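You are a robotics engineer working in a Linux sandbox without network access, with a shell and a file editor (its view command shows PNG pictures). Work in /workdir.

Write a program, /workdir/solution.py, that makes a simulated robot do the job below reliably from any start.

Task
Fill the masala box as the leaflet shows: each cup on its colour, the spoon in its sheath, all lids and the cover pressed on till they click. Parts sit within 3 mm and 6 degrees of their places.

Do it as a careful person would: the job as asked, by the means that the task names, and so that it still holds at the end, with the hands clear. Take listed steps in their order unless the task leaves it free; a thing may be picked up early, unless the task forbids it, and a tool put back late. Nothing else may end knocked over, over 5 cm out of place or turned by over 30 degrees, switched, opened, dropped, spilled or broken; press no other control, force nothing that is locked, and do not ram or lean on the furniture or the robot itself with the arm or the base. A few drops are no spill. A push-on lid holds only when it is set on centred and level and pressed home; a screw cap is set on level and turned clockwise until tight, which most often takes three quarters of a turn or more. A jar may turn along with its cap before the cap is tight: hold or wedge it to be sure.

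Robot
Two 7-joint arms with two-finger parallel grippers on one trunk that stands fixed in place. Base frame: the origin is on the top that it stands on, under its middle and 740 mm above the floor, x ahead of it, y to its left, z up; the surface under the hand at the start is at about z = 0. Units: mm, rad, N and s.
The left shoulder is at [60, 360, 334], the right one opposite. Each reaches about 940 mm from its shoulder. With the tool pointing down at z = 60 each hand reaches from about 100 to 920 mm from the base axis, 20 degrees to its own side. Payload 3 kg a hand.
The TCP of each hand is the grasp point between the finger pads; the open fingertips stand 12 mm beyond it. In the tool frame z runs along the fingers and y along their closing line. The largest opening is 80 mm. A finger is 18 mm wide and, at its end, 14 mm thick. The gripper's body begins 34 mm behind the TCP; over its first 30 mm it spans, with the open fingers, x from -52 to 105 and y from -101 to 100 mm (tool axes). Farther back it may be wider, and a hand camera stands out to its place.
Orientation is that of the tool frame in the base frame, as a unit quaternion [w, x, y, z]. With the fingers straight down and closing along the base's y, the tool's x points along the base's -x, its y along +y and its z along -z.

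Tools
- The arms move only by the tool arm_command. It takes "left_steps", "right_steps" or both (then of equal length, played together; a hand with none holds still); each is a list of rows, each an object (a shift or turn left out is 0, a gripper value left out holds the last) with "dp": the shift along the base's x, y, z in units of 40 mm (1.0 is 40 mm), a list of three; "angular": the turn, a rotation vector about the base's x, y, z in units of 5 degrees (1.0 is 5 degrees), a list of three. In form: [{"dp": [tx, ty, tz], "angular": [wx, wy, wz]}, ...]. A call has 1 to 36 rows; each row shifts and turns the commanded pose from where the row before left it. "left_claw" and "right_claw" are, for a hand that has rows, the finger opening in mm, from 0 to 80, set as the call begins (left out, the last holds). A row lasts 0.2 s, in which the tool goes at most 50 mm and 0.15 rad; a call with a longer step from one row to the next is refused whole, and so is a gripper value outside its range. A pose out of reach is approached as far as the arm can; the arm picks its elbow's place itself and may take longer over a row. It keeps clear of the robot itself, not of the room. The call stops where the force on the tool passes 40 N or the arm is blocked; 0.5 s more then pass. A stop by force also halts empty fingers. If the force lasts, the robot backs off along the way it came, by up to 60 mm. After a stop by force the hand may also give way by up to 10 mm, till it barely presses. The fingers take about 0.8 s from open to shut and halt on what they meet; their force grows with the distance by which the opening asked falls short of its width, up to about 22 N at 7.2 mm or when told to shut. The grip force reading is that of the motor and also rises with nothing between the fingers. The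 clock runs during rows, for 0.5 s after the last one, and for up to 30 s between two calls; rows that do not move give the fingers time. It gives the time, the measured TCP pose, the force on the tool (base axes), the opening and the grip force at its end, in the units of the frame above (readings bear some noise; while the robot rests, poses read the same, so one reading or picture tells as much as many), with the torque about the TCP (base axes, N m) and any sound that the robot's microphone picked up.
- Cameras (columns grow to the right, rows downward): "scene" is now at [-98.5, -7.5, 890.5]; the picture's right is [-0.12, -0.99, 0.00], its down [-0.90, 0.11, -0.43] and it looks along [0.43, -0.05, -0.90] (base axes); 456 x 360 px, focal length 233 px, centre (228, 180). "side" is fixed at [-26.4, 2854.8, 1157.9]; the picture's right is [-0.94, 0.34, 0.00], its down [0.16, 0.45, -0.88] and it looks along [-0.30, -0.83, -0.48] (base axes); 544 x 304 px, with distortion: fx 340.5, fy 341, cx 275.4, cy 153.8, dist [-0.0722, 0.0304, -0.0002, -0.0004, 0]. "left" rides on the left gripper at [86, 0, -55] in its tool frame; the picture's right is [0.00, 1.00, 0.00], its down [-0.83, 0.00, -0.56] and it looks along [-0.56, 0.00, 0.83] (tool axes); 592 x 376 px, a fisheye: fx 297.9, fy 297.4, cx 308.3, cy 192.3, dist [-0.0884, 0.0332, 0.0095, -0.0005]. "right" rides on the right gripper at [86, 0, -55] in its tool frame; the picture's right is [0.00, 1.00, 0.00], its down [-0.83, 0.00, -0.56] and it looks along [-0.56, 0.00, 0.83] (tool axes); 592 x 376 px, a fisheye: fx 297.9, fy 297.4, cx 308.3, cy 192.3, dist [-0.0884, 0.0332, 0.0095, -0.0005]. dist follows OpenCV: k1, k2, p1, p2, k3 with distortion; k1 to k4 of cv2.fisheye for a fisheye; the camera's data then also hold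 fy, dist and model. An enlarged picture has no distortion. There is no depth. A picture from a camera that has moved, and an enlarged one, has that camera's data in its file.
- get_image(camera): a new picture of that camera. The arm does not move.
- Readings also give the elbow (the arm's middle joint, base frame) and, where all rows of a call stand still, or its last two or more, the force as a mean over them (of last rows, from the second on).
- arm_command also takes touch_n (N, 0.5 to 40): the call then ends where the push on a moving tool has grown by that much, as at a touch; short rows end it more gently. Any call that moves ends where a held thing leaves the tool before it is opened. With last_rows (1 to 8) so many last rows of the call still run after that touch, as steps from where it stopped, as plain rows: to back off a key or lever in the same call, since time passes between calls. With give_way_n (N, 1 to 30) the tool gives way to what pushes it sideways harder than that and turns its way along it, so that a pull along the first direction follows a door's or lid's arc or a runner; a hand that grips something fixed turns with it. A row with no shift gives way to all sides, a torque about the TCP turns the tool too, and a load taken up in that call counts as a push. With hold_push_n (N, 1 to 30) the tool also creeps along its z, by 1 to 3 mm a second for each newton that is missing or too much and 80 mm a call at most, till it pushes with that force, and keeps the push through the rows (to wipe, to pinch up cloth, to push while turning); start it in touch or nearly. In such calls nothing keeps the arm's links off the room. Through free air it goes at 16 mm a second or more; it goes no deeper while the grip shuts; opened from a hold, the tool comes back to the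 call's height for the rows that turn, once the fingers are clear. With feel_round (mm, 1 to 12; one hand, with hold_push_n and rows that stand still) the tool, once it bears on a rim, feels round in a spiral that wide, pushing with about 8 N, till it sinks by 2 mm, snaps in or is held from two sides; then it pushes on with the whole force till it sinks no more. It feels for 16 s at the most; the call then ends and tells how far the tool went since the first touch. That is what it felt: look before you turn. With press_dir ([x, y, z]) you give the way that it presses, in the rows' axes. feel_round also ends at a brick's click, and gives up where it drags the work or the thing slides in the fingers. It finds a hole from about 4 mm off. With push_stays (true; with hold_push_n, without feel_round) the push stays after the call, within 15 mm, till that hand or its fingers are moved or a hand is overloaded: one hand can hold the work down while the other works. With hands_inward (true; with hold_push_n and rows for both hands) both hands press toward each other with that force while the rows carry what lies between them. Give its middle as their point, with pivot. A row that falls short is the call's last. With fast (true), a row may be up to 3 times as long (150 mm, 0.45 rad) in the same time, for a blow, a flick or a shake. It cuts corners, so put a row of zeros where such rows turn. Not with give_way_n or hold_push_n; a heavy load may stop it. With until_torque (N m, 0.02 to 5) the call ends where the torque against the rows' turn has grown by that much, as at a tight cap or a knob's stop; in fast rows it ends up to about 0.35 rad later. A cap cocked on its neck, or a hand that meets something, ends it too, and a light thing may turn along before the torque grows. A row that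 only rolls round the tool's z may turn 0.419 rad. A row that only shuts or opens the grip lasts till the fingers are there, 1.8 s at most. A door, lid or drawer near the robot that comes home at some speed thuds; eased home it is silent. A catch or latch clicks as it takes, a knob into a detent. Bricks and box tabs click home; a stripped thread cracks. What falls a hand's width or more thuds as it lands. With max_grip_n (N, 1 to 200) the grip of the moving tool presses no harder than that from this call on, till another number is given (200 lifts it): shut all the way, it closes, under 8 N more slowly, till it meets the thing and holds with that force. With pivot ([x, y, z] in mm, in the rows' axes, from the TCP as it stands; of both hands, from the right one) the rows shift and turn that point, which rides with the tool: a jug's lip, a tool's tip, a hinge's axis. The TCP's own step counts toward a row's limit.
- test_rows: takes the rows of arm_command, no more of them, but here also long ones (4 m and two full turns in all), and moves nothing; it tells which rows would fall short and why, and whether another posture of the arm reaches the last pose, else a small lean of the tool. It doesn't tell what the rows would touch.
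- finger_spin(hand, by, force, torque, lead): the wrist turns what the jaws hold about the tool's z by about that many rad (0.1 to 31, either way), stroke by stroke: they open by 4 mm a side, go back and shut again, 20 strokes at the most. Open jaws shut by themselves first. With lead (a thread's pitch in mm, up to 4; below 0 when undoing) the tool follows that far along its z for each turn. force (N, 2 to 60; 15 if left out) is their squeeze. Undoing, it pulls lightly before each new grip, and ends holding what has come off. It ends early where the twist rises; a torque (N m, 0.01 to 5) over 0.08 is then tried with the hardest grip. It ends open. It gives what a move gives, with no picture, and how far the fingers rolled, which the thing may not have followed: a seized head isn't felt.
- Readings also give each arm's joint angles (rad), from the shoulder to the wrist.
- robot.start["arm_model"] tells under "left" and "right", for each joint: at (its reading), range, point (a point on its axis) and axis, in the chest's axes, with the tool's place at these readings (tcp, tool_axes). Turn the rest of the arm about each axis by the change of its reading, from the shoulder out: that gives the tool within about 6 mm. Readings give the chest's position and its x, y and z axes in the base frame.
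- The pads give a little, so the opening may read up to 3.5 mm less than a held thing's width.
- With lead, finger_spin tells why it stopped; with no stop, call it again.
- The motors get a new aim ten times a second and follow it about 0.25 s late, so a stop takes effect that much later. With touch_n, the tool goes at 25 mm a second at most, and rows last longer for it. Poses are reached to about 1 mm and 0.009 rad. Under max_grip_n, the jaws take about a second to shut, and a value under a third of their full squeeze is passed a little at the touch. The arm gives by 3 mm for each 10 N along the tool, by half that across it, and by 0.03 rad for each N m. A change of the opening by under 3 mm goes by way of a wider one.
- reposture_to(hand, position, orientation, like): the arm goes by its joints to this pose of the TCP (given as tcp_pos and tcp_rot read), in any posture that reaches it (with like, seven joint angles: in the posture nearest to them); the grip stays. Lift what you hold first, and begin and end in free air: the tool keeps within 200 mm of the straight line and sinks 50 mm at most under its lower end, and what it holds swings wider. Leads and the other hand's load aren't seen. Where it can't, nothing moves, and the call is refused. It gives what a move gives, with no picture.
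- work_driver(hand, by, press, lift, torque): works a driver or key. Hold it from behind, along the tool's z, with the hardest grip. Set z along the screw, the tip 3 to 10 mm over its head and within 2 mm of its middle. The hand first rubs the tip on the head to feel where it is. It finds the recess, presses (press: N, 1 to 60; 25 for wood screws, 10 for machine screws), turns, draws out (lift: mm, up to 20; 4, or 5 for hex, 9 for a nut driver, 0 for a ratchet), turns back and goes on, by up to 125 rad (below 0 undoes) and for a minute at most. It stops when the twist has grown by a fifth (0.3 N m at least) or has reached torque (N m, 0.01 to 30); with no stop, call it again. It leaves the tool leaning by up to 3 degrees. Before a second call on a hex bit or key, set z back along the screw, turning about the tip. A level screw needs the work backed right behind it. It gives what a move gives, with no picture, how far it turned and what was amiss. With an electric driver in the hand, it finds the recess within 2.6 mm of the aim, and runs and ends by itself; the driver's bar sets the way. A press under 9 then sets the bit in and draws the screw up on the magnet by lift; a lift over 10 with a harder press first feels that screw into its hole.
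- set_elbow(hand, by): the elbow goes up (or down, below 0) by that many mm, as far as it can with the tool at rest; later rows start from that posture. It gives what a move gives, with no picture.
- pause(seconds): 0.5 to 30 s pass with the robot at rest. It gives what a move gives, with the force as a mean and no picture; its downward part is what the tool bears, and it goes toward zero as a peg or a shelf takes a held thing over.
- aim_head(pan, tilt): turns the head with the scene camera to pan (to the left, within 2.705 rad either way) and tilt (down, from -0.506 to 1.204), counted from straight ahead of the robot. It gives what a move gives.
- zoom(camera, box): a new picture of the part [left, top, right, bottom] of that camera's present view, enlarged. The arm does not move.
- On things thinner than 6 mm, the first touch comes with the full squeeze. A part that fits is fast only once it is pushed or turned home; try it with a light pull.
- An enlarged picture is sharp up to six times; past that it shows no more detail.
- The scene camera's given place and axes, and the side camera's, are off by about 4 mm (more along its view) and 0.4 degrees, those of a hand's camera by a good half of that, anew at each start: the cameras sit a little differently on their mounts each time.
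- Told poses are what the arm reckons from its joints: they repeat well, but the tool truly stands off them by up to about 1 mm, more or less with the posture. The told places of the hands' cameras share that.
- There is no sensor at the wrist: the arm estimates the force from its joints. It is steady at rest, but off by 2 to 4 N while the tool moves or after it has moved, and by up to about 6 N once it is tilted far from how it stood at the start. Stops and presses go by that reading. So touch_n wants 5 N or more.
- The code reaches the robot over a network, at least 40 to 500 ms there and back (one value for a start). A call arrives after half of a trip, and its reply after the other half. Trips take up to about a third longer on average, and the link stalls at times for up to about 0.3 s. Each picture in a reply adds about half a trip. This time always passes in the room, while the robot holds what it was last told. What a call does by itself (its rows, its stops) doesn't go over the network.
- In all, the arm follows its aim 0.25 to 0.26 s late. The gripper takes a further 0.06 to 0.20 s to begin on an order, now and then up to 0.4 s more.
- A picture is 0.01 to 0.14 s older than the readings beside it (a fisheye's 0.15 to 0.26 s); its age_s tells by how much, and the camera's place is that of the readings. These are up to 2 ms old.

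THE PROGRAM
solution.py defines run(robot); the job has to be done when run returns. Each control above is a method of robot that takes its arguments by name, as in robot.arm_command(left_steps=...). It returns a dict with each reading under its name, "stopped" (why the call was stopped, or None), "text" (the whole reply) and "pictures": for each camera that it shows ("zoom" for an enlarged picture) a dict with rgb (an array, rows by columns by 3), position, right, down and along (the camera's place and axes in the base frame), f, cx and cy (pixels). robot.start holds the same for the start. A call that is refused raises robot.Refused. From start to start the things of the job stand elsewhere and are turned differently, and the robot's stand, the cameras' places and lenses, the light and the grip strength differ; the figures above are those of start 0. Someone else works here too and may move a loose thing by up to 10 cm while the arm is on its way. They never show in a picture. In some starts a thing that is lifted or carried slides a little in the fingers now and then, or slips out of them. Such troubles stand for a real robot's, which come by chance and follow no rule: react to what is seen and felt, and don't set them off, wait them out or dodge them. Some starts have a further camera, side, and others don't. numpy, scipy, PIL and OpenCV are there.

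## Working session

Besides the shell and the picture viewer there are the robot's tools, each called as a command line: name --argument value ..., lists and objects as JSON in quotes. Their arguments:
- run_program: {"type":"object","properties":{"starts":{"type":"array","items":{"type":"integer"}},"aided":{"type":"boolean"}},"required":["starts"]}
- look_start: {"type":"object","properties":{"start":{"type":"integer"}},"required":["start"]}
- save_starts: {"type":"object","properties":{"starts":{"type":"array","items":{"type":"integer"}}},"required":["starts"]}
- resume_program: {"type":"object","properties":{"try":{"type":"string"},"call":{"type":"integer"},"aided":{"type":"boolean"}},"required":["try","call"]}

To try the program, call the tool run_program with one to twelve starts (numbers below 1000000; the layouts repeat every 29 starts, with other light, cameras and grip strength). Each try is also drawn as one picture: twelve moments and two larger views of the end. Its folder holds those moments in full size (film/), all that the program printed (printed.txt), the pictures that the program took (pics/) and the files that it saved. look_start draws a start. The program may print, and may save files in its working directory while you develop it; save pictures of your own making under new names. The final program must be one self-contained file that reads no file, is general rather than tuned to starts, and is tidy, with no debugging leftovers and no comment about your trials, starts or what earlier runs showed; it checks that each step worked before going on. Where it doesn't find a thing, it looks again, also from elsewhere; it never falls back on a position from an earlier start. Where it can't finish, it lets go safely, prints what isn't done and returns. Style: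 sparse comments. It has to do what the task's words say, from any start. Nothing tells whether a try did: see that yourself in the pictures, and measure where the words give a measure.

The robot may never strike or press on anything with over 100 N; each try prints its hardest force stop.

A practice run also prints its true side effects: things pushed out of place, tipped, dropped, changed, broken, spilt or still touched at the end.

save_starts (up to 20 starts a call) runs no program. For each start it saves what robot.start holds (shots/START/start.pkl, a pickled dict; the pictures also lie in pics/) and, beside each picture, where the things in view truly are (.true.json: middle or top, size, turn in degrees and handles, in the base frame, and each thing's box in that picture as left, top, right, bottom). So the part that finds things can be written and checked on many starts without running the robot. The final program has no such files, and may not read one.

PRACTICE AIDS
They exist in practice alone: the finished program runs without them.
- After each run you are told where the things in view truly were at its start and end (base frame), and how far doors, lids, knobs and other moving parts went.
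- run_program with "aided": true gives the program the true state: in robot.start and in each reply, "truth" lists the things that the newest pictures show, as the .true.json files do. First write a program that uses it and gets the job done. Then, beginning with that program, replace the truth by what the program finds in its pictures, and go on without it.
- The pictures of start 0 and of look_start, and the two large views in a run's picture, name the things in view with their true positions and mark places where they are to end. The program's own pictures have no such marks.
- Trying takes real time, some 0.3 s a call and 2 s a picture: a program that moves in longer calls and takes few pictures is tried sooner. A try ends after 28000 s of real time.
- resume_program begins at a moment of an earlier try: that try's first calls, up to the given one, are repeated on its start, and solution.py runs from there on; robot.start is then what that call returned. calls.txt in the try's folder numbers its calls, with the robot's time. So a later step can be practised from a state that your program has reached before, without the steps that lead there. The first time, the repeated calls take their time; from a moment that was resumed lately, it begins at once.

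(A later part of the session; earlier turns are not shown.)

```bash
cd /workdir; cat dev/src/00_head.py dev/src/10_view.py dev/src/20_world.py dev/src/22_fit.py
```

```text
"""Fills the masala box: spoon into its sheath, each cup capped and set on its colour, cover on.

Units are mm, rad and N, in the robot's base frame.
"""
from copy import copy
from dataclasses import dataclass, field, replace
from functools import partial
from itertools import islice

import cv2
import numpy as np
from scipy.optimize import linear_sum_assignment
from scipy.sparse.csgraph import dijkstra
from scipy.spatial.transform import Rotation

UP = np.array([0.0, 0.0, 1.0])
DOWN = np.diag([-1.0, 1.0, -1.0])
YAWS = np.radians(np.arange(-180, 180, 20))
RANDOM = np.random.default_rng(0)


class Trouble(Exception):
    """A step did not work; it may be tried again after a new look."""


class NoWay(Trouble):
    """An arm cannot get to where it is wanted."""


class Lost(Trouble):
    """It is not known where a thing is."""


class Missing(Lost):
    """A look over the whole table did not show a thing."""


# ---------------------------------------------------------------- geometry

def unit(v):
    return v / np.linalg.norm(v, axis=-1, keepdims=True)


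def wrap(angle):
    return (angle + np.pi) % (2 * np.pi) - np.pi


def turn(vector):
    return Rotation.from_rotvec(vector).as_matrix()


def rot(axis, angle):
    """Rotation(s) about the x (0), y (1) or z (2) axis."""
    angle = np.asarray(angle, float)
    m = np.zeros(angle.shape + (3, 3))
    i, j = (axis + 1) % 3, (axis + 2) % 3
    m[..., axis, axis] = 1
    m[..., i, i] = m[..., j, j] = np.cos(angle)
    m[..., j, i] = np.sin(angle)
    m[..., i, j] = -np.sin(angle)
    return m


def between(a, b):
    return np.arccos(np.clip(np.sum(unit(a) * unit(b), -1), -1, 1))


def swing(a, b):
    """The smallest rotation that takes one direction to another."""
    about = np.cross(a, b)
    return turn(about / (np.linalg.norm(about) + 1e-12) * between(a, b))


def tool_down(yaw, pitch=0.0):
    """Fingers down; a pitch above 0 raises the camera and turns its view downward."""
    return rot(2, yaw) @ rot(1, pitch) @ DOWN


def apart(a, b):
    return np.linalg.norm((np.asarray(a) - b)[..., :2], axis=-1)


def place(points, origin, axes):
    """Points of a body (k, 3) at one or many poses."""
    return origin[..., None, :] + points @ np.swapaxes(axes, -1, -2)


def ring(radius, height, count):
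    a = np.arange(count) * 2 * np.pi / count
    return np.stack([radius * np.cos(a), radius * np.sin(a), np.full(count, float(height))], -1)


# ---------------------------------------------------------------- pictures

class Lens:
    """A camera at one place."""

    def __init__(self, picture, origin, axes):
        self.origin, self.axes = origin, axes
        self.size = np.array(picture["rgb"].shape[1::-1])
        self.focal = np.array([picture["f"], picture.get("fy", picture["f"])])
        self.centre = np.array([picture["cx"], picture["cy"]]) - 0.5
        self.fisheye = picture["dist"] if picture.get("model") == "fisheye" else None

    def project(self, points):
        local = (points - self.origin) @ self.axes
        across, depth = local[..., :2], local[..., 2:]
        if self.fisheye is None:
            return self.centre + self.focal * across / np.maximum(depth, 1)
        radius = np.linalg.norm(across, axis=-1, keepdims=True) + 1e-9
        angle = np.arctan2(radius, depth)
        return self.centre + self.focal * across / radius * angle * np.polyval([*self.fisheye[::-1], 1], angle ** 2)

    def pixel(self, point):
        """The size of a pixel at this point."""
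        return np.linalg.norm(point - self.origin) / self.focal[0]


class View(Lens):
    """A picture, its edges, and the part of it that is clear of the hand."""

    def __init__(self, picture, origin, axes):
        super().__init__(picture, origin, axes)
        self.rgb = picture["rgb"].astype(np.float32)
        self.clear = np.zeros(self.rgb.shape[:2], np.float32)
        self.clear[3:-3, 3:-3] = 1
        if self.fisheye is not None:
            rows, columns = np.indices(self.clear.shape)
            self.clear[np.hypot(columns - self.centre[0], rows - self.centre[1]) > 0.93 * self.focal[0]] = 0
        self.fields = {}

    def without(self, bodies):
        """The same view, less what these convex bodies hide."""
        view = copy(self)
        view.clear = self.clear.copy()
        for points in bodies:
            ahead = points[between(points - self.origin, self.axes[:, 2]) < 1.3]
            if len(ahead) > 2:
                cv2.fillConvexPoly(view.clear, cv2.convexHull(self.project(ahead).round().astype(np.int32)), 0)
        return view

    @staticmethod
    def sample(image, uv):
        if not uv.size:
            return np.zeros(uv.shape[:-1] + image.shape[2:], np.float32)
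        flat = uv.reshape(-1, 2).astype(np.float32)
        grid = np.pad(flat, ((0, -len(flat) % 256), (0, 0))).reshape(-1, 256, 2)
        values = cv2.remap(image, grid, None, cv2.INTER_LINEAR).reshape(-1, *image.shape[2:])
        return values[:len(flat)].reshape(uv.shape[:-1] + image.shape[2:])

    def colour(self, points):
        return self.sample(self.rgb, self.project(points))

    def shows(self, points):
        return self.sample(self.clear, self.project(points)) > 0.99

    def field(self, blur):
        if blur not in self.fields:
            if 0 not in self.fields:
                self.fields[0] = edge_field(self.rgb)
            self.fields[blur] = widened(self.fields[0], blur)
        return self.fields[blur]


def edge_field(rgb):
    """Thin edges, each as its doubled direction; all that are plain to see count alike."""
    smooth = cv2.GaussianBlur(rgb, None, 0.8)
    gx, gy = (cv2.Sobel(smooth, cv2.CV_32F, *order) / 8 for order in ((1, 0), (0, 1)))
    doubled = np.sum((gx + 1j * gy) ** 2, -1)
    strength = np.abs(doubled)
    normal = np.exp(0.5j * np.angle(doubled))
    rows, columns = np.indices(strength.shape)
    weight = strength / (strength + (0.025 * (smooth.mean(-1) + 40)) ** 2)
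    for side in (1, -1):
        beside = np.dstack([columns + side * normal.real, rows + side * normal.imag]).astype(np.float32)
        weight[strength < cv2.remap(strength, beside, None, cv2.INTER_LINEAR)] = 0
    return np.dstack([weight * (normal ** 2).real, weight * (normal ** 2).imag]).astype(np.float32)


def widened(edges, blur):
    return cv2.GaussianBlur(edges, None, blur) * np.float32(2.5 * blur)


# ---------------------------------------------------------------- the things

# Radius and height of the cylinder round each kind of thing.
SIZE = {"cup": (26.5, 37), "lid": (29.5, 24), "capped": (29.5, 54), "box": (100.5, 66),
        "cover": (105, 36), "spoon": (9, 58), "holder": (9, 20), "spot": (0, 0)}
WORK_AREA = ((40, 800), (-940, 620))
FLOOR_STEP = 5.0
BOARD_TOP = 12.0
LID_ON_CUP = 30.0
COVER_ON_BOX = 57.0
# The leaflet's order and seats, in the box's axes: x points at the sheath.
SEATS = {spice: rot(2, np.radians(angle)) @ [radius, 0, 4] for spice, radius, angle in (
    ("salt", 0, 0), ("chilli", 64, 30), ("pepper", 64, -30), ("cardamom", 64, 90), ("turmeric", 64, -90),
    ("fenugreek", 64, -150), ("coriander", 64, 150))}
SHEATH = np.array([85.8, 0.0, 4.0])
# Colours as log(red / green), log(green / blue), log(brightness).
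SPICE_TINTS = {"salt": (0.03, 0.03, 5.3), "chilli": (1.12, 0.28, 4.9), "pepper": (0.1, 0.05, 3.6),
               "cardamom": (-0.18, 0.68, 4.75), "turmeric": (0.31, 1.75, 5.2), "fenugreek": (0.5, 0.96, 4.9),
               "coriander": (0.31, 0.48, 4.8)}
LEAFLET_HEIGHT = 265.0
LEAFLET_NORMAL = unit(np.array([-265.0, 0.0, 193.0]))


@dataclass(eq=False)
class Thing:
    """A round thing, told by the middle of its foot and its axes."""
    kind: str
    pos: np.ndarray
    axes: np.ndarray = field(default_factory=lambda: np.eye(3))
    spice: str = None
    score: float = 0.0
    tint: np.ndarray = None

    @property
    def axis(self):
        return self.axes[:, 2]

    def at(self, height):
        return self.pos + height * self.axis

    @property
    def tilt(self):
        return between(self.axis, UP)

    def carried(self, origin, axes):
        """A thing given in these axes, as the base sees it."""
        return replace(self, pos=origin + axes @ self.pos, axes=axes @ self.axes)

    def seen_from(self, origin, axes):
        return replace(self, pos=(self.pos - origin) @ axes, axes=axes.T @ self.axes)

    def hull(self):
        radius, height = SIZE[self.kind]
        shoulder = height - {"lid": 14, "capped": 14, "cover": 24}.get(self.kind, 0)
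        foot = 4.5 if self.kind == "spoon" else radius + 0.5
        return place(np.vstack([ring(foot, 0, 16), ring(radius + 0.5, shoulder, 16), ring(8, height, 8)]), self.pos, self.axes)

    def gap(self, points, slim=False):
        """The distance to the thing; what is slim may reach into the box."""
        radius, height = SIZE[self.kind]
        d = points - self.pos
        h = d @ self.axis
        side = np.sqrt(np.maximum(np.sum(d * d, -1) - h * h, 0)) - radius
        if self.kind == "box" and slim:
            side = np.abs(side + 1) - 1
        gap = np.hypot(np.maximum(side, 0), np.maximum(h - height, 0))
        return gap + np.minimum(np.maximum(side, h - height), 0)


@dataclass
class Room:
    """What the arms have to keep clear of."""
    things: list = field(default_factory=list)
    back_wall: float = 670.0
    right_wall: float = -670.0
    leaflet: tuple = (480.0, -500.0, 250.0)
    floor: np.ndarray = None

    def gap(self, points, skip=(), slim=False):
        x, y, z = np.moveaxis(points, -1, 0)
        front, right, left = self.leaflet
        leaflet = np.max([(points - [front, 0, 0]) @ LEAFLET_NORMAL, right - y, y - left, z - LEAFLET_HEIGHT], 0)
        gap = np.min([leaflet, self.back_wall - x, y - self.right_wall], 0)
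        low = z < 200
        for thing in self.things:
            if thing not in skip:
                gap[low] = np.minimum(gap[low], thing.gap(points[low], slim))
        return gap

    def above_floor(self, points):
        """The height over the table where no board is near, else over a board."""
        if self.floor is None:
            return points[..., 2] - BOARD_TOP
        cell = np.clip(((points[..., :2] - self.floor[0, 0, :2]) / FLOOR_STEP).astype(int), 0, np.array(self.floor.shape[:2]) - 1)
        return points[..., 2] - np.minimum(3 * self.floor[cell[..., 0], cell[..., 1], 2], BOARD_TOP)

    def all(self, kind):
        return [t for t in self.things if t.kind == kind]


# ---------------------------------------------------------------- fitting shapes to pictures

# A shape has rows of point, tangent, the normals of two faces that meet there (none: always seen), and girth.
TOP, OUT, UNDER, IN = np.radians([90, 0, -90, 180])


def circle(radius, height, count, *faces):
    out = ring(1, 0, count)
    normals = [np.cos(face) * out + np.sin(face) * UP for face in (2 * faces)[:2]] or [0 * out] * 2
    return np.hstack([ring(radius, height, count), np.cross(UP, out), *normals, np.zeros((count, 1))])


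def flanks(radius, low, high, count):
    """The two sides of a cylinder, wherever the camera sees them."""
    return np.array([np.r_[height * UP, UP, np.zeros(6), side * radius]
                     for side in (1, -1) for height in np.linspace(low, high, count)])


def bowl_rim(count=32):
    """The upright oval of the spoon's bowl, which is open toward -x."""
    c, s, _ = ring(1, 0, count).T
    return np.stack([0 * c - 2, 8.3 * c, 47 + 11.2 * s, 0 * c, -8.3 * s, 11.2 * c] + [0 * c] * 7, 1)


def raised(shape, offset):
    return shape + np.r_[offset, np.zeros(10)]


LID_TOP = np.vstack([circle(24.65, 10, 40, TOP), circle(28.67, 10, 24, TOP), circle(29.67, 8.6, 32, TOP, OUT),
                     circle(6.7, 23, 20, TOP, OUT)])
SHAPES = {
    "cup": np.vstack([circle(24.55, 37, 40), circle(26.42, 35.8, 40), circle(26.5, 26.4, 24, OUT),
                      circle(26.6, 11.5, 24, OUT), circle(24.6, 30, 20, IN)]),
    "lid": np.vstack([LID_TOP, circle(29.67, 0, 12, OUT), circle(26.9, 1.3, 8, IN)]),
    "capped": np.vstack([raised(LID_TOP, UP * LID_ON_CUP), circle(29.67, LID_ON_CUP, 12, OUT),
                         circle(26.6, 11.5, 24, OUT), circle(26.3, 0.7, 24, OUT, UNDER),
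                         circle(26.6, 26.4, 24, -0.7), flanks(26.6, 2, 18, 5), flanks(6.6, 44, 51, 3)]),
    "cover": np.vstack([circle(93.7, 12, 72), circle(102.3, 12, 36), circle(104.5, 9.3, 60), circle(13, 33, 16)]),
    "rim": np.vstack([circle(98.5, 66, 48), circle(100, 66, 60)]),
    "disc": circle(25.2, 0, 24),
    "sheath": np.vstack([circle(5, 23, 12), circle(8.7, 23, 12)]),
    "holder": np.vstack([circle(9, 20, 32), circle(6.1, 20, 16), circle(9, 0, 12, OUT)]),
    "bowl": bowl_rim(),
    "spoon": np.vstack([bowl_rim(), flanks(4, 1, 25, 13), circle(3.9, 0.3, 48, OUT)]),
}
ALL_ROUND = SHAPES | {
    "lid": np.vstack([SHAPES["lid"], circle(29.6, 0, 28, UNDER), circle(27.7, 0, 32, UNDER), circle(24.5, 8, 24, UNDER),
                      circle(6.7, 9, 10, UNDER), circle(4.7, 7, 10, UNDER)]),
    "capped": np.vstack([raised(LID_TOP, UP * LID_ON_CUP), circle(29.67, LID_ON_CUP, 16, OUT), circle(26.6, 26, 40, -0.3),
                         circle(26.6, 11, 40, OUT), circle(26.4, 2, 24, OUT, UNDER), circle(24.6, 0, 32, OUT, UNDER),
                         flanks(26.7, 3, 25, 8), flanks(29.67, 31, 38, 3), flanks(6.9, 44, 52, 4)]),
}


def outline(view, shape, pos, axes):
    """A shape's points, their normals across the line of sight, and how well each faces the camera."""
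    points, along, *faces = (shape[:, k:k + 3] @ np.swapaxes(axes, -1, -2) for k in (0, 3, 6, 9))
    points, girth = points + pos[..., None, :], shape[:, 12]
    sight = unit(view.origin - points)
    across = np.cross(along, sight)
    facing = np.where(shape[:, 6:12].any(1), 6 * np.max(np.sum(sight * faces, -1), 0) - 0.6,
                      np.where(girth, 3 * np.linalg.norm(across, axis=-1) - 1, 1))
    return points + girth[:, None] * unit(across), unit(across), np.clip(facing, 0, 1)


def pull(view, points, across, blur):
    """For each point: how well it lies on an edge, how far off that edge is, and whether it is in view."""
    uv = view.project(points)
    step = view.project(points + across) - uv
    scale = np.linalg.norm(step, axis=-1)
    normal = step / scale[..., None]
    x, y = normal[..., 0], normal[..., 1]
    edge = view.sample(view.field(blur), uv + np.multiply.outer([-0.7 * blur, 0, 0.7 * blur], normal))
    behind, here, ahead = np.maximum(edge[..., 0] * (x * x - y * y) + edge[..., 1] * 2 * x * y, 0)
    offset = 2.4 * blur * (ahead - behind) / (behind + here + ahead + 0.05) / scale
    return np.minimum(here, 1), offset, view.sample(view.clear, uv)


def agreement(view, shape, thing, blur=1.0):
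    """The share of a shape that lies on edges; it counts less when most of it is out of view."""
    points, across, seen = outline(view, shape, thing.pos, thing.axes)
    match, _, clear = pull(view, points, across, blur)
    return np.sum(seen * clear * match, -1) / np.maximum(np.sum(seen * clear, -1), 0.4 * seen.sum(-1) + 1)


def fit(view, thing, leeway, shape=None, basis=np.eye(3), starts=40):
    """The best pose near a thing's. The leeway is three shifts and three turns along the basis."""
    shape = SHAPES[thing.kind] if shape is None else shape
    leeway, pixel = np.asarray(leeway, float), view.pixel(thing.pos)
    pivot = np.median(shape[:, 2])
    change = RANDOM.uniform(-0.8, 0.8, (starts, 6))
    change[::3, 3:5] = change[0] = 0
    coarse = int(np.clip(np.round(np.log2(leeway[:2].max() / pixel / 4)), 1, 4))
    for blur in 2.0 ** np.r_[coarse:0:-1, 1, 0]:
        for last in (False, False, False, True):
            axes = turn(change[:, 3:] * leeway[3:] @ basis.T) @ thing.axes
            middle = thing.at(pivot) + change[:, :3] * leeway[:3] @ basis.T
            points, across, seen = outline(view, shape, middle - pivot * axes[..., 2], axes)
            match, offset, clear = pull(view, points, across, blur)
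            shown = seen * clear
            if last:
                break
            slope = np.concatenate([across @ basis, np.cross(points - middle[:, None], across) @ basis], -1) * leeway
            weighted = np.swapaxes(slope * (shown * match)[..., None], 1, 2) / (blur * pixel) ** 2
            firmness = weighted @ slope + np.eye(6)
            change += np.linalg.solve(firmness, weighted @ offset[..., None] - change[..., None])[..., 0]
            change = np.clip(change, -1.2, 1.2)
        best = np.argsort(-np.sum(shown * (match - 0.3), 1))[:starts // 4]
        # Rims have several edges side by side: jolt the good poses by about that spacing.
        jolt = np.linalg.solve(np.swapaxes(np.linalg.cholesky(firmness[best]), 1, 2), RANDOM.normal(size=(len(best), 6, 3)))
        jolt *= 0.9 * np.sqrt(np.sum(shown * match, 1))[best, None, None] / (blur * pixel) / 2
        change = np.vstack([change[best], *(change[best] + np.moveaxis(np.clip(jolt, -0.7, 0.7), 2, 0))])
    found = replace(thing, pos=middle[best[0]] - pivot * axes[best[0], :, 2], axes=axes[best[0]])
    return replace(found, score=agreement(view, shape, found))
```

```bash
cd /workdir; cat dev/src/24_find.py dev/src/26_mount.py dev/src/30_arm.py
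```

```text
# ---------------------------------------------------------------- finding things

FALLEN_TILTS = {"lid": (0, 35, 70, 150, 180), "capped": (0, 40, 85, 150), "cup": (0,), "cover": (0, 20), "spoon": (90, 270)}


def tint(rgb):
    red, green, blue = np.moveaxis(np.log(rgb + 8), -1, 0)
    return np.stack([red - green, green - blue, np.log(rgb.max(-1) + 8)], -1)


def floor_kinds(rgb):
    """Where the table and where a board shows."""
    warm, yellow, bright = np.moveaxis(tint(rgb), -1, 0)
    return ((warm < -0.07) & (warm > -0.3) & (yellow > 0.02) & (yellow < 0.26),
            (warm > 0.1) & (warm < 0.38) & (yellow > -0.02) & (yellow < 0.2) & (bright > 3.5) & (bright < 4.85))


def from_above(view, height, step, slant=0.95):
    """A level grid of points under the camera, their colours, and which of them are seen."""
    reach = (view.origin[2] - height) * np.tan(slant)
    x, y = (np.arange(max(low, middle - reach), min(high, middle + reach), step)
            for middle, (low, high) in zip(view.origin, WORK_AREA))
    points = np.stack(np.broadcast_arrays(x[:, None], y, height), -1)
    uv = view.project(points)
    return points, view.sample(view.rgb, uv), (view.sample(view.clear, uv) > 0.99) & (apart(points, view.origin) < reach)


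def peaks(score, least, spacing, most):
    top = (score >= cv2.dilate(score, np.ones((spacing, spacing)))) & (score > least)
    return np.argwhere(top)[np.argsort(-score[top])[:most]]


def ring_places(view, radius, height, least, most):
    """Where a level or tilted ring of this radius may lie."""
    step = 1.5 if radius < 50 else 2.5
    points, rgb, seen = from_above(view, height, step)
    edges = widened(edge_field(rgb) * seen[..., None], 2.0)
    edges /= np.maximum(np.linalg.norm(edges, axis=-1, keepdims=True), 1)
    half, round_, best = int(radius / step) + 3, ring(1, 0, 360)[:, :2], 0
    for squash, angle in [(1, 0)] + [(0.8, a) for a in np.radians([0, 45, 90, 135]) if radius < 50]:
        axes = rot(2, angle)[:2, :2]
        cells = np.round(round_ * [squash, 1] @ axes.T * radius / step).astype(int) + half
        x, y = unit(round_ / [squash, 1] @ axes.T).T
        kernel = np.zeros((2 * half + 1, 2 * half + 1, 2), np.float32)
        np.add.at(kernel, (cells[:, 1], cells[:, 0]), np.stack([x * x - y * y, 2 * x * y], 1) / 360)
        best = np.maximum(best, sum(cv2.filter2D(edges[..., k], -1, kernel[..., k], borderType=cv2.BORDER_CONSTANT)
                                    for k in (0, 1)))
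    return [points[i, j] for i, j in peaks(best * seen, least, 2 * half - 5, most)]


def on_floor(view, point, radius):
    around = point * [1, 1, 0] + ring(radius, 6, 36)
    return np.sum(np.any(floor_kinds(view.colour(around)), 0) & view.shows(around)) > 8


def tint_gap(seen, spice):
    return np.linalg.norm((seen - SPICE_TINTS[spice]) * [1, 0.7, 0.3], axis=-1)


def filling(view, cup):
    """The colour of what is in a cup."""
    return tint(np.median(view.colour(place(np.vstack([ring(r, 31, 24) for r in (9, 13, 16)]), cup.pos, cup.axes)), 0))


def settle(view, thing, leeway, starts=40):
    """Fits a thing that stands on the table, on a board, or tilted on a board's edge."""
    top = np.median(SHAPES[thing.kind][:, 2])
    sight = view.origin - thing.at(top)

    def standing(height):
        return replace(thing, axes=np.eye(3), pos=thing.at(top) + sight * (height + top - thing.at(top)[2]) / sight[2] - top * UP)

    lean = 0.15 if thing.kind == "cover" else 0.5
    loose = [fit(view, guess, [leeway, leeway, rise, lean, lean, 0], starts=starts)
             for guess, rise in ((standing(7.5), 2.5), (thing, 5))]
    fits = [fit(view, standing(height), [leeway, leeway, 0.4, 0, 0, 0], starts=16) for height in (0, BOARD_TOP)]
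    if thing.kind == "cover":
        return max(fits + loose, key=lambda t: t.score)
    return max(fits + [t for t in loose if 0.06 < t.tilt < 0.6], key=lambda t: t.score - 0.02 * (t.tilt > 0))


def as_kind(kind, point, eye):
    """A thing of this kind near the table, its top on the line of sight through a point."""
    top = np.median(SHAPES[kind][:, 2])
    return Thing(kind, point + (eye - point) * (top + 6 - point[2]) / (eye - point)[2] - top * UP)


def small_things(view, kinds):
    """What may be cups, lids or capped cups."""
    for spot in ring_places(view, 26, 25, 0.3, 16):
        if between(view.origin - spot, UP) < 0.8 and on_floor(view, spot, 40):
            best = max((fit(view, as_kind(kind, spot, view.origin), [12, 12, 8, 0.5, 0.5, 0], starts=20) for kind in kinds),
                       key=lambda t: t.score)
            if best.score > 0.55 and view.shows(best.at(20) + ring(28, 0, 20)).mean() > 0.7:
                yield best


def identify(view, thing, kinds):
    """Which of the kinds a small thing is, from an enlarged picture."""
    top = thing.at(np.median(SHAPES[thing.kind][:, 2]))
    guesses = [thing if kind == thing.kind else as_kind(kind, top, view.origin) for kind in kinds]
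    return max((settle(view, guess, 6, 24) for guess in guesses), key=lambda t: t.score)


def any_way_up(view, kind, middle, leeway):
    """Fits a thing that may lean or lie in any way, with its middle near a point."""
    found, shape = [], ALL_ROUND[kind]
    for tilt in np.radians(FALLEN_TILTS[kind]):
        for yaw in np.radians([0, 90, 180, 270] if abs(np.sin(tilt)) > 0.1 else [0]):
            axes = rot(2, yaw) @ rot(1, tilt)
            guess = Thing(kind, middle - SIZE[kind][1] / 2 * axes[:, 2], axes)
            found.append(fit(view, guess, [*leeway, 0.3, 0.3, 0.9], shape, starts=60))
    found.sort(key=lambda t: -t.score)
    return max((fit(view, t, [3, 3, 8, 0.15, 0.15, 0.1], shape, starts=24) for t in found[:4]), key=lambda t: t.score)


def hidden_in_box(points, eye, seated):
    """Which points are hidden by the wall or by seated cups; all in the box's axes."""
    def lifted(height):
        return points + (eye - points) * (np.maximum(height - points[..., 2:], 0) / (eye[2] - points[..., 2:]))

    hidden = apart(lifted(66), np.zeros(3)) > 98
    for spice in seated:
        for height in (15, 30, 43):
            hidden |= (points[..., 2] < 30) & (apart(lifted(height), SEATS[spice]) < 29.5)
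    return hidden


def box_inside(view, box, seated):
    """The edges in the box that can be seen: free seats and the lids of seated cups."""
    shape = np.vstack([raised(LID_TOP[::2], seat + UP * LID_ON_CUP) if spice in seated
                       else raised(SHAPES["disc"], seat) for spice, seat in SEATS.items()])
    return shape[~hidden_in_box(shape[:, :3], (view.origin - box.pos) @ box.axes, seated)]


def fit_box(view, box, seated, leeway):
    inside = box_inside(view, box, seated)
    box = fit(view, box, leeway, np.vstack([SHAPES["rim"], inside]), starts=16)
    return replace(box, score=min(box.score, agreement(view, inside, box)))


def measure_box(view, box, seated, offset):
    """The box, placed best at the seat or sheath that has this offset."""
    box = fit_box(view, replace(box, pos=box.pos * [1, 1, 0]), seated, [8, 8, 1, 0, 0, 0.1])
    if box.score < 0.45:
        return None
    if not offset[:2].any():
        return box
    detail = raised(SHAPES["sheath"], SHEATH * [1, 1, 0]) if offset is SHEATH else raised(SHAPES["disc"], offset)
    detail = detail[~hidden_in_box(detail[:, :3], (view.origin - box.pos) @ box.axes, seated)]
    near = fit(view, box, [1.5, 1.5, 0, 0, 0, 0], detail, starts=8) if len(detail) > 10 else box
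    return near if near.score > 0.6 else box


def seat_tints(view, box, seated):
    """The colour at each seat that can be seen."""
    eye, tints = (view.origin - box.pos) @ box.axes, {}
    for spice, seat in SEATS.items():
        spots = seat + ring(18, 30 * (spice in seated), 20)
        points = place(spots, box.pos, box.axes)
        seen = view.shows(points) & ~hidden_in_box(spots, eye, seated)
        if seen.sum() > 8:
            tints[spice] = tint(np.median(view.colour(points[seen]), 0))
    return tints


def boxes(view, seated):
    for spot in ring_places(view, 99, 66, 0.3, 2):
        rim = fit(view, Thing("box", spot * [1, 1, 0]), [12, 12, 3, 0, 0, 0], SHAPES["rim"], starts=8)
        options = []
        for yaw in np.radians(np.arange(0, 360, 6)):
            box = replace(rim, axes=rot(2, yaw))
            gaps = [min(tint_gap(seen, spice), 0.7) for spice, seen in seat_tints(view, box, seated).items()]
            if len(gaps) > 3:
                options.append((np.mean(gaps) - 0.2 * agreement(view, box_inside(view, box, seated), box, 4.0), yaw))
        if options and rim.score > 0.4:
            box = fit_box(view, replace(rim, axes=rot(2, min(options)[1])), seated, [6, 6, 3, 0, 0, 0.15])
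            if box.score > 0.45:
                yield box


def covers(view):
    for spot in ring_places(view, 99, 20, 0.3, 2):
        cover = fit(view, Thing("cover", spot - 12 * UP), [14, 14, 8, 0.15, 0.15, 0], starts=20)
        if cover.score > 0.55 and on_floor(view, spot, 60):
            yield cover


def holders(view):
    points, rgb, seen = from_above(view, BOARD_TOP + 20, 1.5, 0.7)
    warm, yellow, bright = np.moveaxis(tint(rgb), -1, 0)
    wood = seen & (warm > 0.08) & (warm < 0.32) & (yellow > 0.22) & (yellow < 0.6) & (bright > 4.5)
    share = [cv2.blur(wood.astype(np.float32), (size, size)) for size in (13, 31)]
    for i, j in peaks(share[0] - 2 * share[1], 0.12, 21, 5):
        holder = fit(view, Thing("holder", points[i, j] - 20 * UP), [7, 7, 0, 0, 0, 0], starts=12)
        if holder.score > 0.5 and on_floor(view, holder.pos, 20):
            yield holder


def measure_holder(view, thing):
    """The spoon's holder, or the spoon that stands in it."""
    holder = fit(view, replace(thing, kind="holder"), [8, 8, 1, 0, 0, 0], starts=20)
    if holder.score < 0.4:
        return None
    if thing.kind == "holder":
        return holder
    yaws = rot(2, np.radians(np.arange(0, 360, 3)))
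    scores = agreement(view, SHAPES["bowl"], replace(holder, axes=yaws), 2.0)
    spoon = replace(holder, kind="spoon", axes=yaws[np.argmax(scores)])
    spoon = fit(view, spoon, [0.7, 0.7, 0.5, 0.03, 0.03, 0.1], SHAPES["bowl"], starts=12)
    return spoon if spoon.score > 0.3 else None


def best_of(sightings, spacing):
    """One thing for each place, from (camera's place, thing) pairs: the clearest sighting of the likeliest kind."""
    def worth(pair):
        return pair[1].score - 0.3 * between(pair[0] - pair[1].pos, UP) ** 2

    things, rest = [], sorted(sightings, key=worth, reverse=True)
    while rest:
        middle = rest[0][1].at(20)
        same = [pair for pair in rest if apart(pair[1].at(20), middle) < spacing]
        rest = [pair for pair in rest if apart(pair[1].at(20), middle) >= spacing]
        things.append(max(same, key=lambda pair: sum((worth(p) - 0.4) ** 2 for p in same if p[1].kind == pair[1].kind))[1])
    return things


def name_cups(cups, spices):
    """Gives each spice the cup of its colour."""
    if not cups or not spices:
        return []
    cost = np.array([[tint_gap(cup.tint, spice) - 0.3 * cup.score for spice in spices] for cup in cups])
    return [replace(cups[i], spice=spices[j]) for i, j in zip(*linear_sum_assignment(np.minimum(cost, 0.3)))
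            if cost[i, j] < 0.3]


def floor_grid():
    x, y = (np.arange(low, high, FLOOR_STEP) for low, high in WORK_AREA)
    return np.stack(np.broadcast_arrays(x[:, None], y, 4.0), -1)


def floor_seen(view):
    return np.array(floor_kinds(view.colour(floor_grid()))) & view.shows(floor_grid())


def map_room(floor, room):
    """Finds the boards, the walls and the leaflet from where table and boards were seen."""
    points = floor_grid()
    x, y = points[:, 0, 0], points[0, :, 1]
    table, board = (cv2.morphologyEx(m.astype(np.uint8), cv2.MORPH_OPEN, np.ones((3, 3))) for m in floor)
    soft = [cv2.GaussianBlur(m.astype(np.float32), None, 20 / FLOOR_STEP) for m in (table & ~board, board & ~table)]
    room.floor = np.dstack([points[..., :2], BOARD_TOP * (soft[1] + 1e-3) / (soft[0] + soft[1] + 2e-3)])
    free = (table | board) > 0
    room.right_wall = y[np.argmax(free[(x > 150) & (x < 600)].mean(0) > 0.4)]
    room.back_wall = x[np.nonzero(free.sum(1) > 100 / FLOOR_STEP)[0].max(initial=len(x) // 2)]
    for thing in room.things:
        free |= apart(points, thing.pos) < SIZE[thing.kind][0] + 8
    taken = ~free & (x[:, None] > 400) & (x[:, None] < room.back_wall - 60) & (y > room.right_wall + 20) & (y < 480)
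    taken = cv2.morphologyEx(taken.astype(np.uint8), cv2.MORPH_OPEN, np.ones((11, 41)))
    count, labels, stats, _ = cv2.connectedComponentsWithStats(taken)
    if count > 1:
        rows, columns = np.nonzero(labels == 1 + np.argmax(stats[1:, cv2.CC_STAT_AREA]))
        room.leaflet = (x[rows.min()] - 5, y[columns.min()] - 10, y[columns.max()] + 10)


def mount_error(shots, box):
    """How a hand camera is shifted and turned on its mount (tool axes), from (view, tool axes) of the empty box."""
    leeway = np.r_[3, 3, 3, 0.006, 0.006, 0.006, 20, 20, 0.1]
    change, views = np.zeros(9), [copy(view) for view, _ in shots]
    for blur in np.repeat([8.0, 4.0, 2.0, 1.0], 5):
        firmness, force = np.diag(leeway ** -2.0), -change / leeway ** 2
        moved = replace(box, pos=box.pos * [1, 1, 0] + [*change[6:8], 0], axes=rot(2, change[8]) @ box.axes)
        for view, (told, tool) in zip(views, shots):
            view.origin, view.axes = told.origin + tool @ change[:3], turn(tool @ change[3:6]) @ told.axes
            shape = np.vstack([SHAPES["rim"], box_inside(view, moved, ())])
            points, across, seen = outline(view, shape, moved.pos, moved.axes)
            match, offset, clear = pull(view, points, across, blur)
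            slope = np.hstack([-across @ tool, -np.cross(points - view.origin, across) @ tool,
                               across[:, :2], np.cross(points - moved.pos, across)[:, 2:]])
            weighted = slope.T * seen * clear * match / (blur * view.pixel(moved.pos)) ** 2
            firmness, force = firmness + weighted @ slope, force + weighted @ offset
        change += np.linalg.solve(firmness, force)
    return change[:6], replace(moved, score=min(agreement(view, SHAPES["rim"], moved) for view in views))
# ---------------------------------------------------------------- the arms

UPPER_ARM = np.array([82.5, 0.0, 316.0])
FOREARM = np.array([-82.5, 0.0, 384.0])
WRIST_TO_TCP = np.array([-88.0, 0.0, 207.0])
# Balls (x, y, z, radius) round the right arm's shoulder, upper arm, elbow, forearm and wrist; the left is its mirror image.
LINK_BALLS = [np.array(b, float) for b in (
    [(0, 60, 0, 62), (0, -60, 0, 62)],
    [(0, 0, 100, 62), (0, 0, 200, 62), (10, 0, 270, 55)],
    [(0, 55, 0, 60), (0, -55, 0, 60), (-72, 0, 40, 55), (-82, 0, 110, 60)],
    [(0, 0, -200, 58), (0, 60, -120, 50), (0, 75, -50, 50), (0, 70, 0, 55)],
    [(0, 0, 0, 52), (-88, 0, -30, 42), (-88, 0, 0, 50), (-88, 0, 60, 47)])]
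LINK_RADII = np.concatenate(LINK_BALLS)[:, 3]
WRIST_BALLS = 7
HAND_BODY = np.array(
    [(x, y, z) for x in (-22, 22) for y in np.linspace(-101, 101, 9) for z in (-34, -50, -67, -83, -100)]
    + [(x, y, z) for x, z in ((-37, -40), (-52, -45), (-52, -64), (-52, -83), (94, -48), (107, -67), (70, -65))
       for y in (-18, 0, 18)], float)


def finger_points(opening):
    half = opening / 2
    return np.array([(s * x, t * (half + y), z) for s in (-1, 0, 1) for t in (-1, 1)
                     for x, y, z in ((9, 0, 12), (9, 14, 12), (10, 14, -3), (11, 22, -12), (13, 31, -22))])


def hand_bodies(opening):
    """Convex bodies round the fingers and the palm."""
    fingers = finger_points(opening)
    fingers = np.vstack([fingers, fingers * [1, 1, 0] - 34 * UP]) * [1.15, 1, 1]
    palm = np.array([(x, y, z) for x in (25, -25) for y in np.linspace(-105, 105, 15) for z in (-30, -60)], float)
    return [palm] + [np.vstack([fingers[s * fingers[:, 1] > 0] + [0, s * y, 1] for y in (-0.5, 2)]) for s in (1, -1)]


class Arm:
    """Kinematics of one arm, with what is known of its hand."""

    def __init__(self, name, model, chest):
        self.name = name
        self.shoulder = np.add(chest, model["point"][0])
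        self.low, self.high = np.array(model["range"]).T
        self.sign = np.ones(7)
        self.sign[::2] = np.sign(model["axis"][0][2])
        self.mount = None
        self.load = None
        self.opening = 80.0
        self.rest = None
        self.refused = []

    def forward(self, q):
        """TCP, tool axes and the middles of the link balls for rows of joint angles."""
        q = np.atleast_2d(q) * self.sign
        r1 = rot(2, q[:, 0])
        r3 = r1 @ rot(1, q[:, 1]) @ rot(2, q[:, 2])
        r4 = r3 @ rot(1, q[:, 3])
        r5 = r4 @ rot(2, q[:, 4])
        r6 = r5 @ rot(1, q[:, 5])
        shoulder = np.tile(self.shoulder, (len(q), 1))
        elbow = shoulder + r3 @ UPPER_ARM
        wrist = elbow + r4 @ FOREARM
        frames = zip(LINK_BALLS, (shoulder, shoulder, elbow, wrist, wrist), (r1, r3, r4, r5, r6))
        balls = np.concatenate([place(b[:, :3] * [1, self.sign[0], 1], origin, axes) for b, origin, axes in frames], 1)
        return wrist + r6 @ WRIST_TO_TCP, r6 @ rot(2, q[:, 6]), balls

    def inverse(self, tcp, axes, roll):
        """Joint angles (4 branches, n, 7) for n poses, each with its last joint given; NaN if none."""
        r6 = axes @ rot(2, -roll)
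        reach = tcp - self.shoulder - r6 @ WRIST_TO_TCP
        a, b = np.linalg.norm(UPPER_ARM), np.linalg.norm(FOREARM)
        v6 = np.einsum("nij,ni->nj", r6, reach)
        found = []
        with np.errstate(invalid="ignore"):
            q4 = (np.arccos((np.sum(reach ** 2, -1) - a * a - b * b) / (2 * a * b))
                  + between(UPPER_ARM, UP) + between(FOREARM, UP))
            v4 = rot(1, -q4) @ UPPER_ARM + FOREARM
            for s in (1, -1):
                q6 = s * np.arccos(v4[:, 2] / np.hypot(v6[:, 0], v6[:, 2])) - np.arctan2(v6[:, 0], v6[:, 2])
                v5 = np.einsum("nij,nj->ni", rot(1, q6), v6)
                q5 = np.arctan2(0, v4[:, 0]) - np.arctan2(v5[:, 1], v5[:, 0])
                r3 = r6 @ rot(1, -q6) @ rot(2, -q5) @ rot(1, -q4)
                for t in (1, -1):
                    found.append(np.stack([
                        np.arctan2(t * r3[:, 1, 2], t * r3[:, 0, 2]), t * np.arccos(r3[:, 2, 2]),
                        np.arctan2(t * r3[:, 2, 1], -t * r3[:, 2, 0]), q4, q5, q6, roll], -1))
        middle = (self.low + self.high) / 2
        return wrap(np.array(found) * self.sign - middle) + middle

    def plain_roll(self, tcp, axes):
        """The last joint's angle that puts the wrist between the shoulder and the tool."""
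        outward = np.einsum("nij,ni->nj", axes, (tcp - self.shoulder) * [1, 1, 0])
        return -np.arctan2(-outward[:, 1], -outward[:, 0])

    def slack(self, q):
        return np.nan_to_num(np.minimum(q - self.low, self.high - q).min(-1), nan=-1.0)
```

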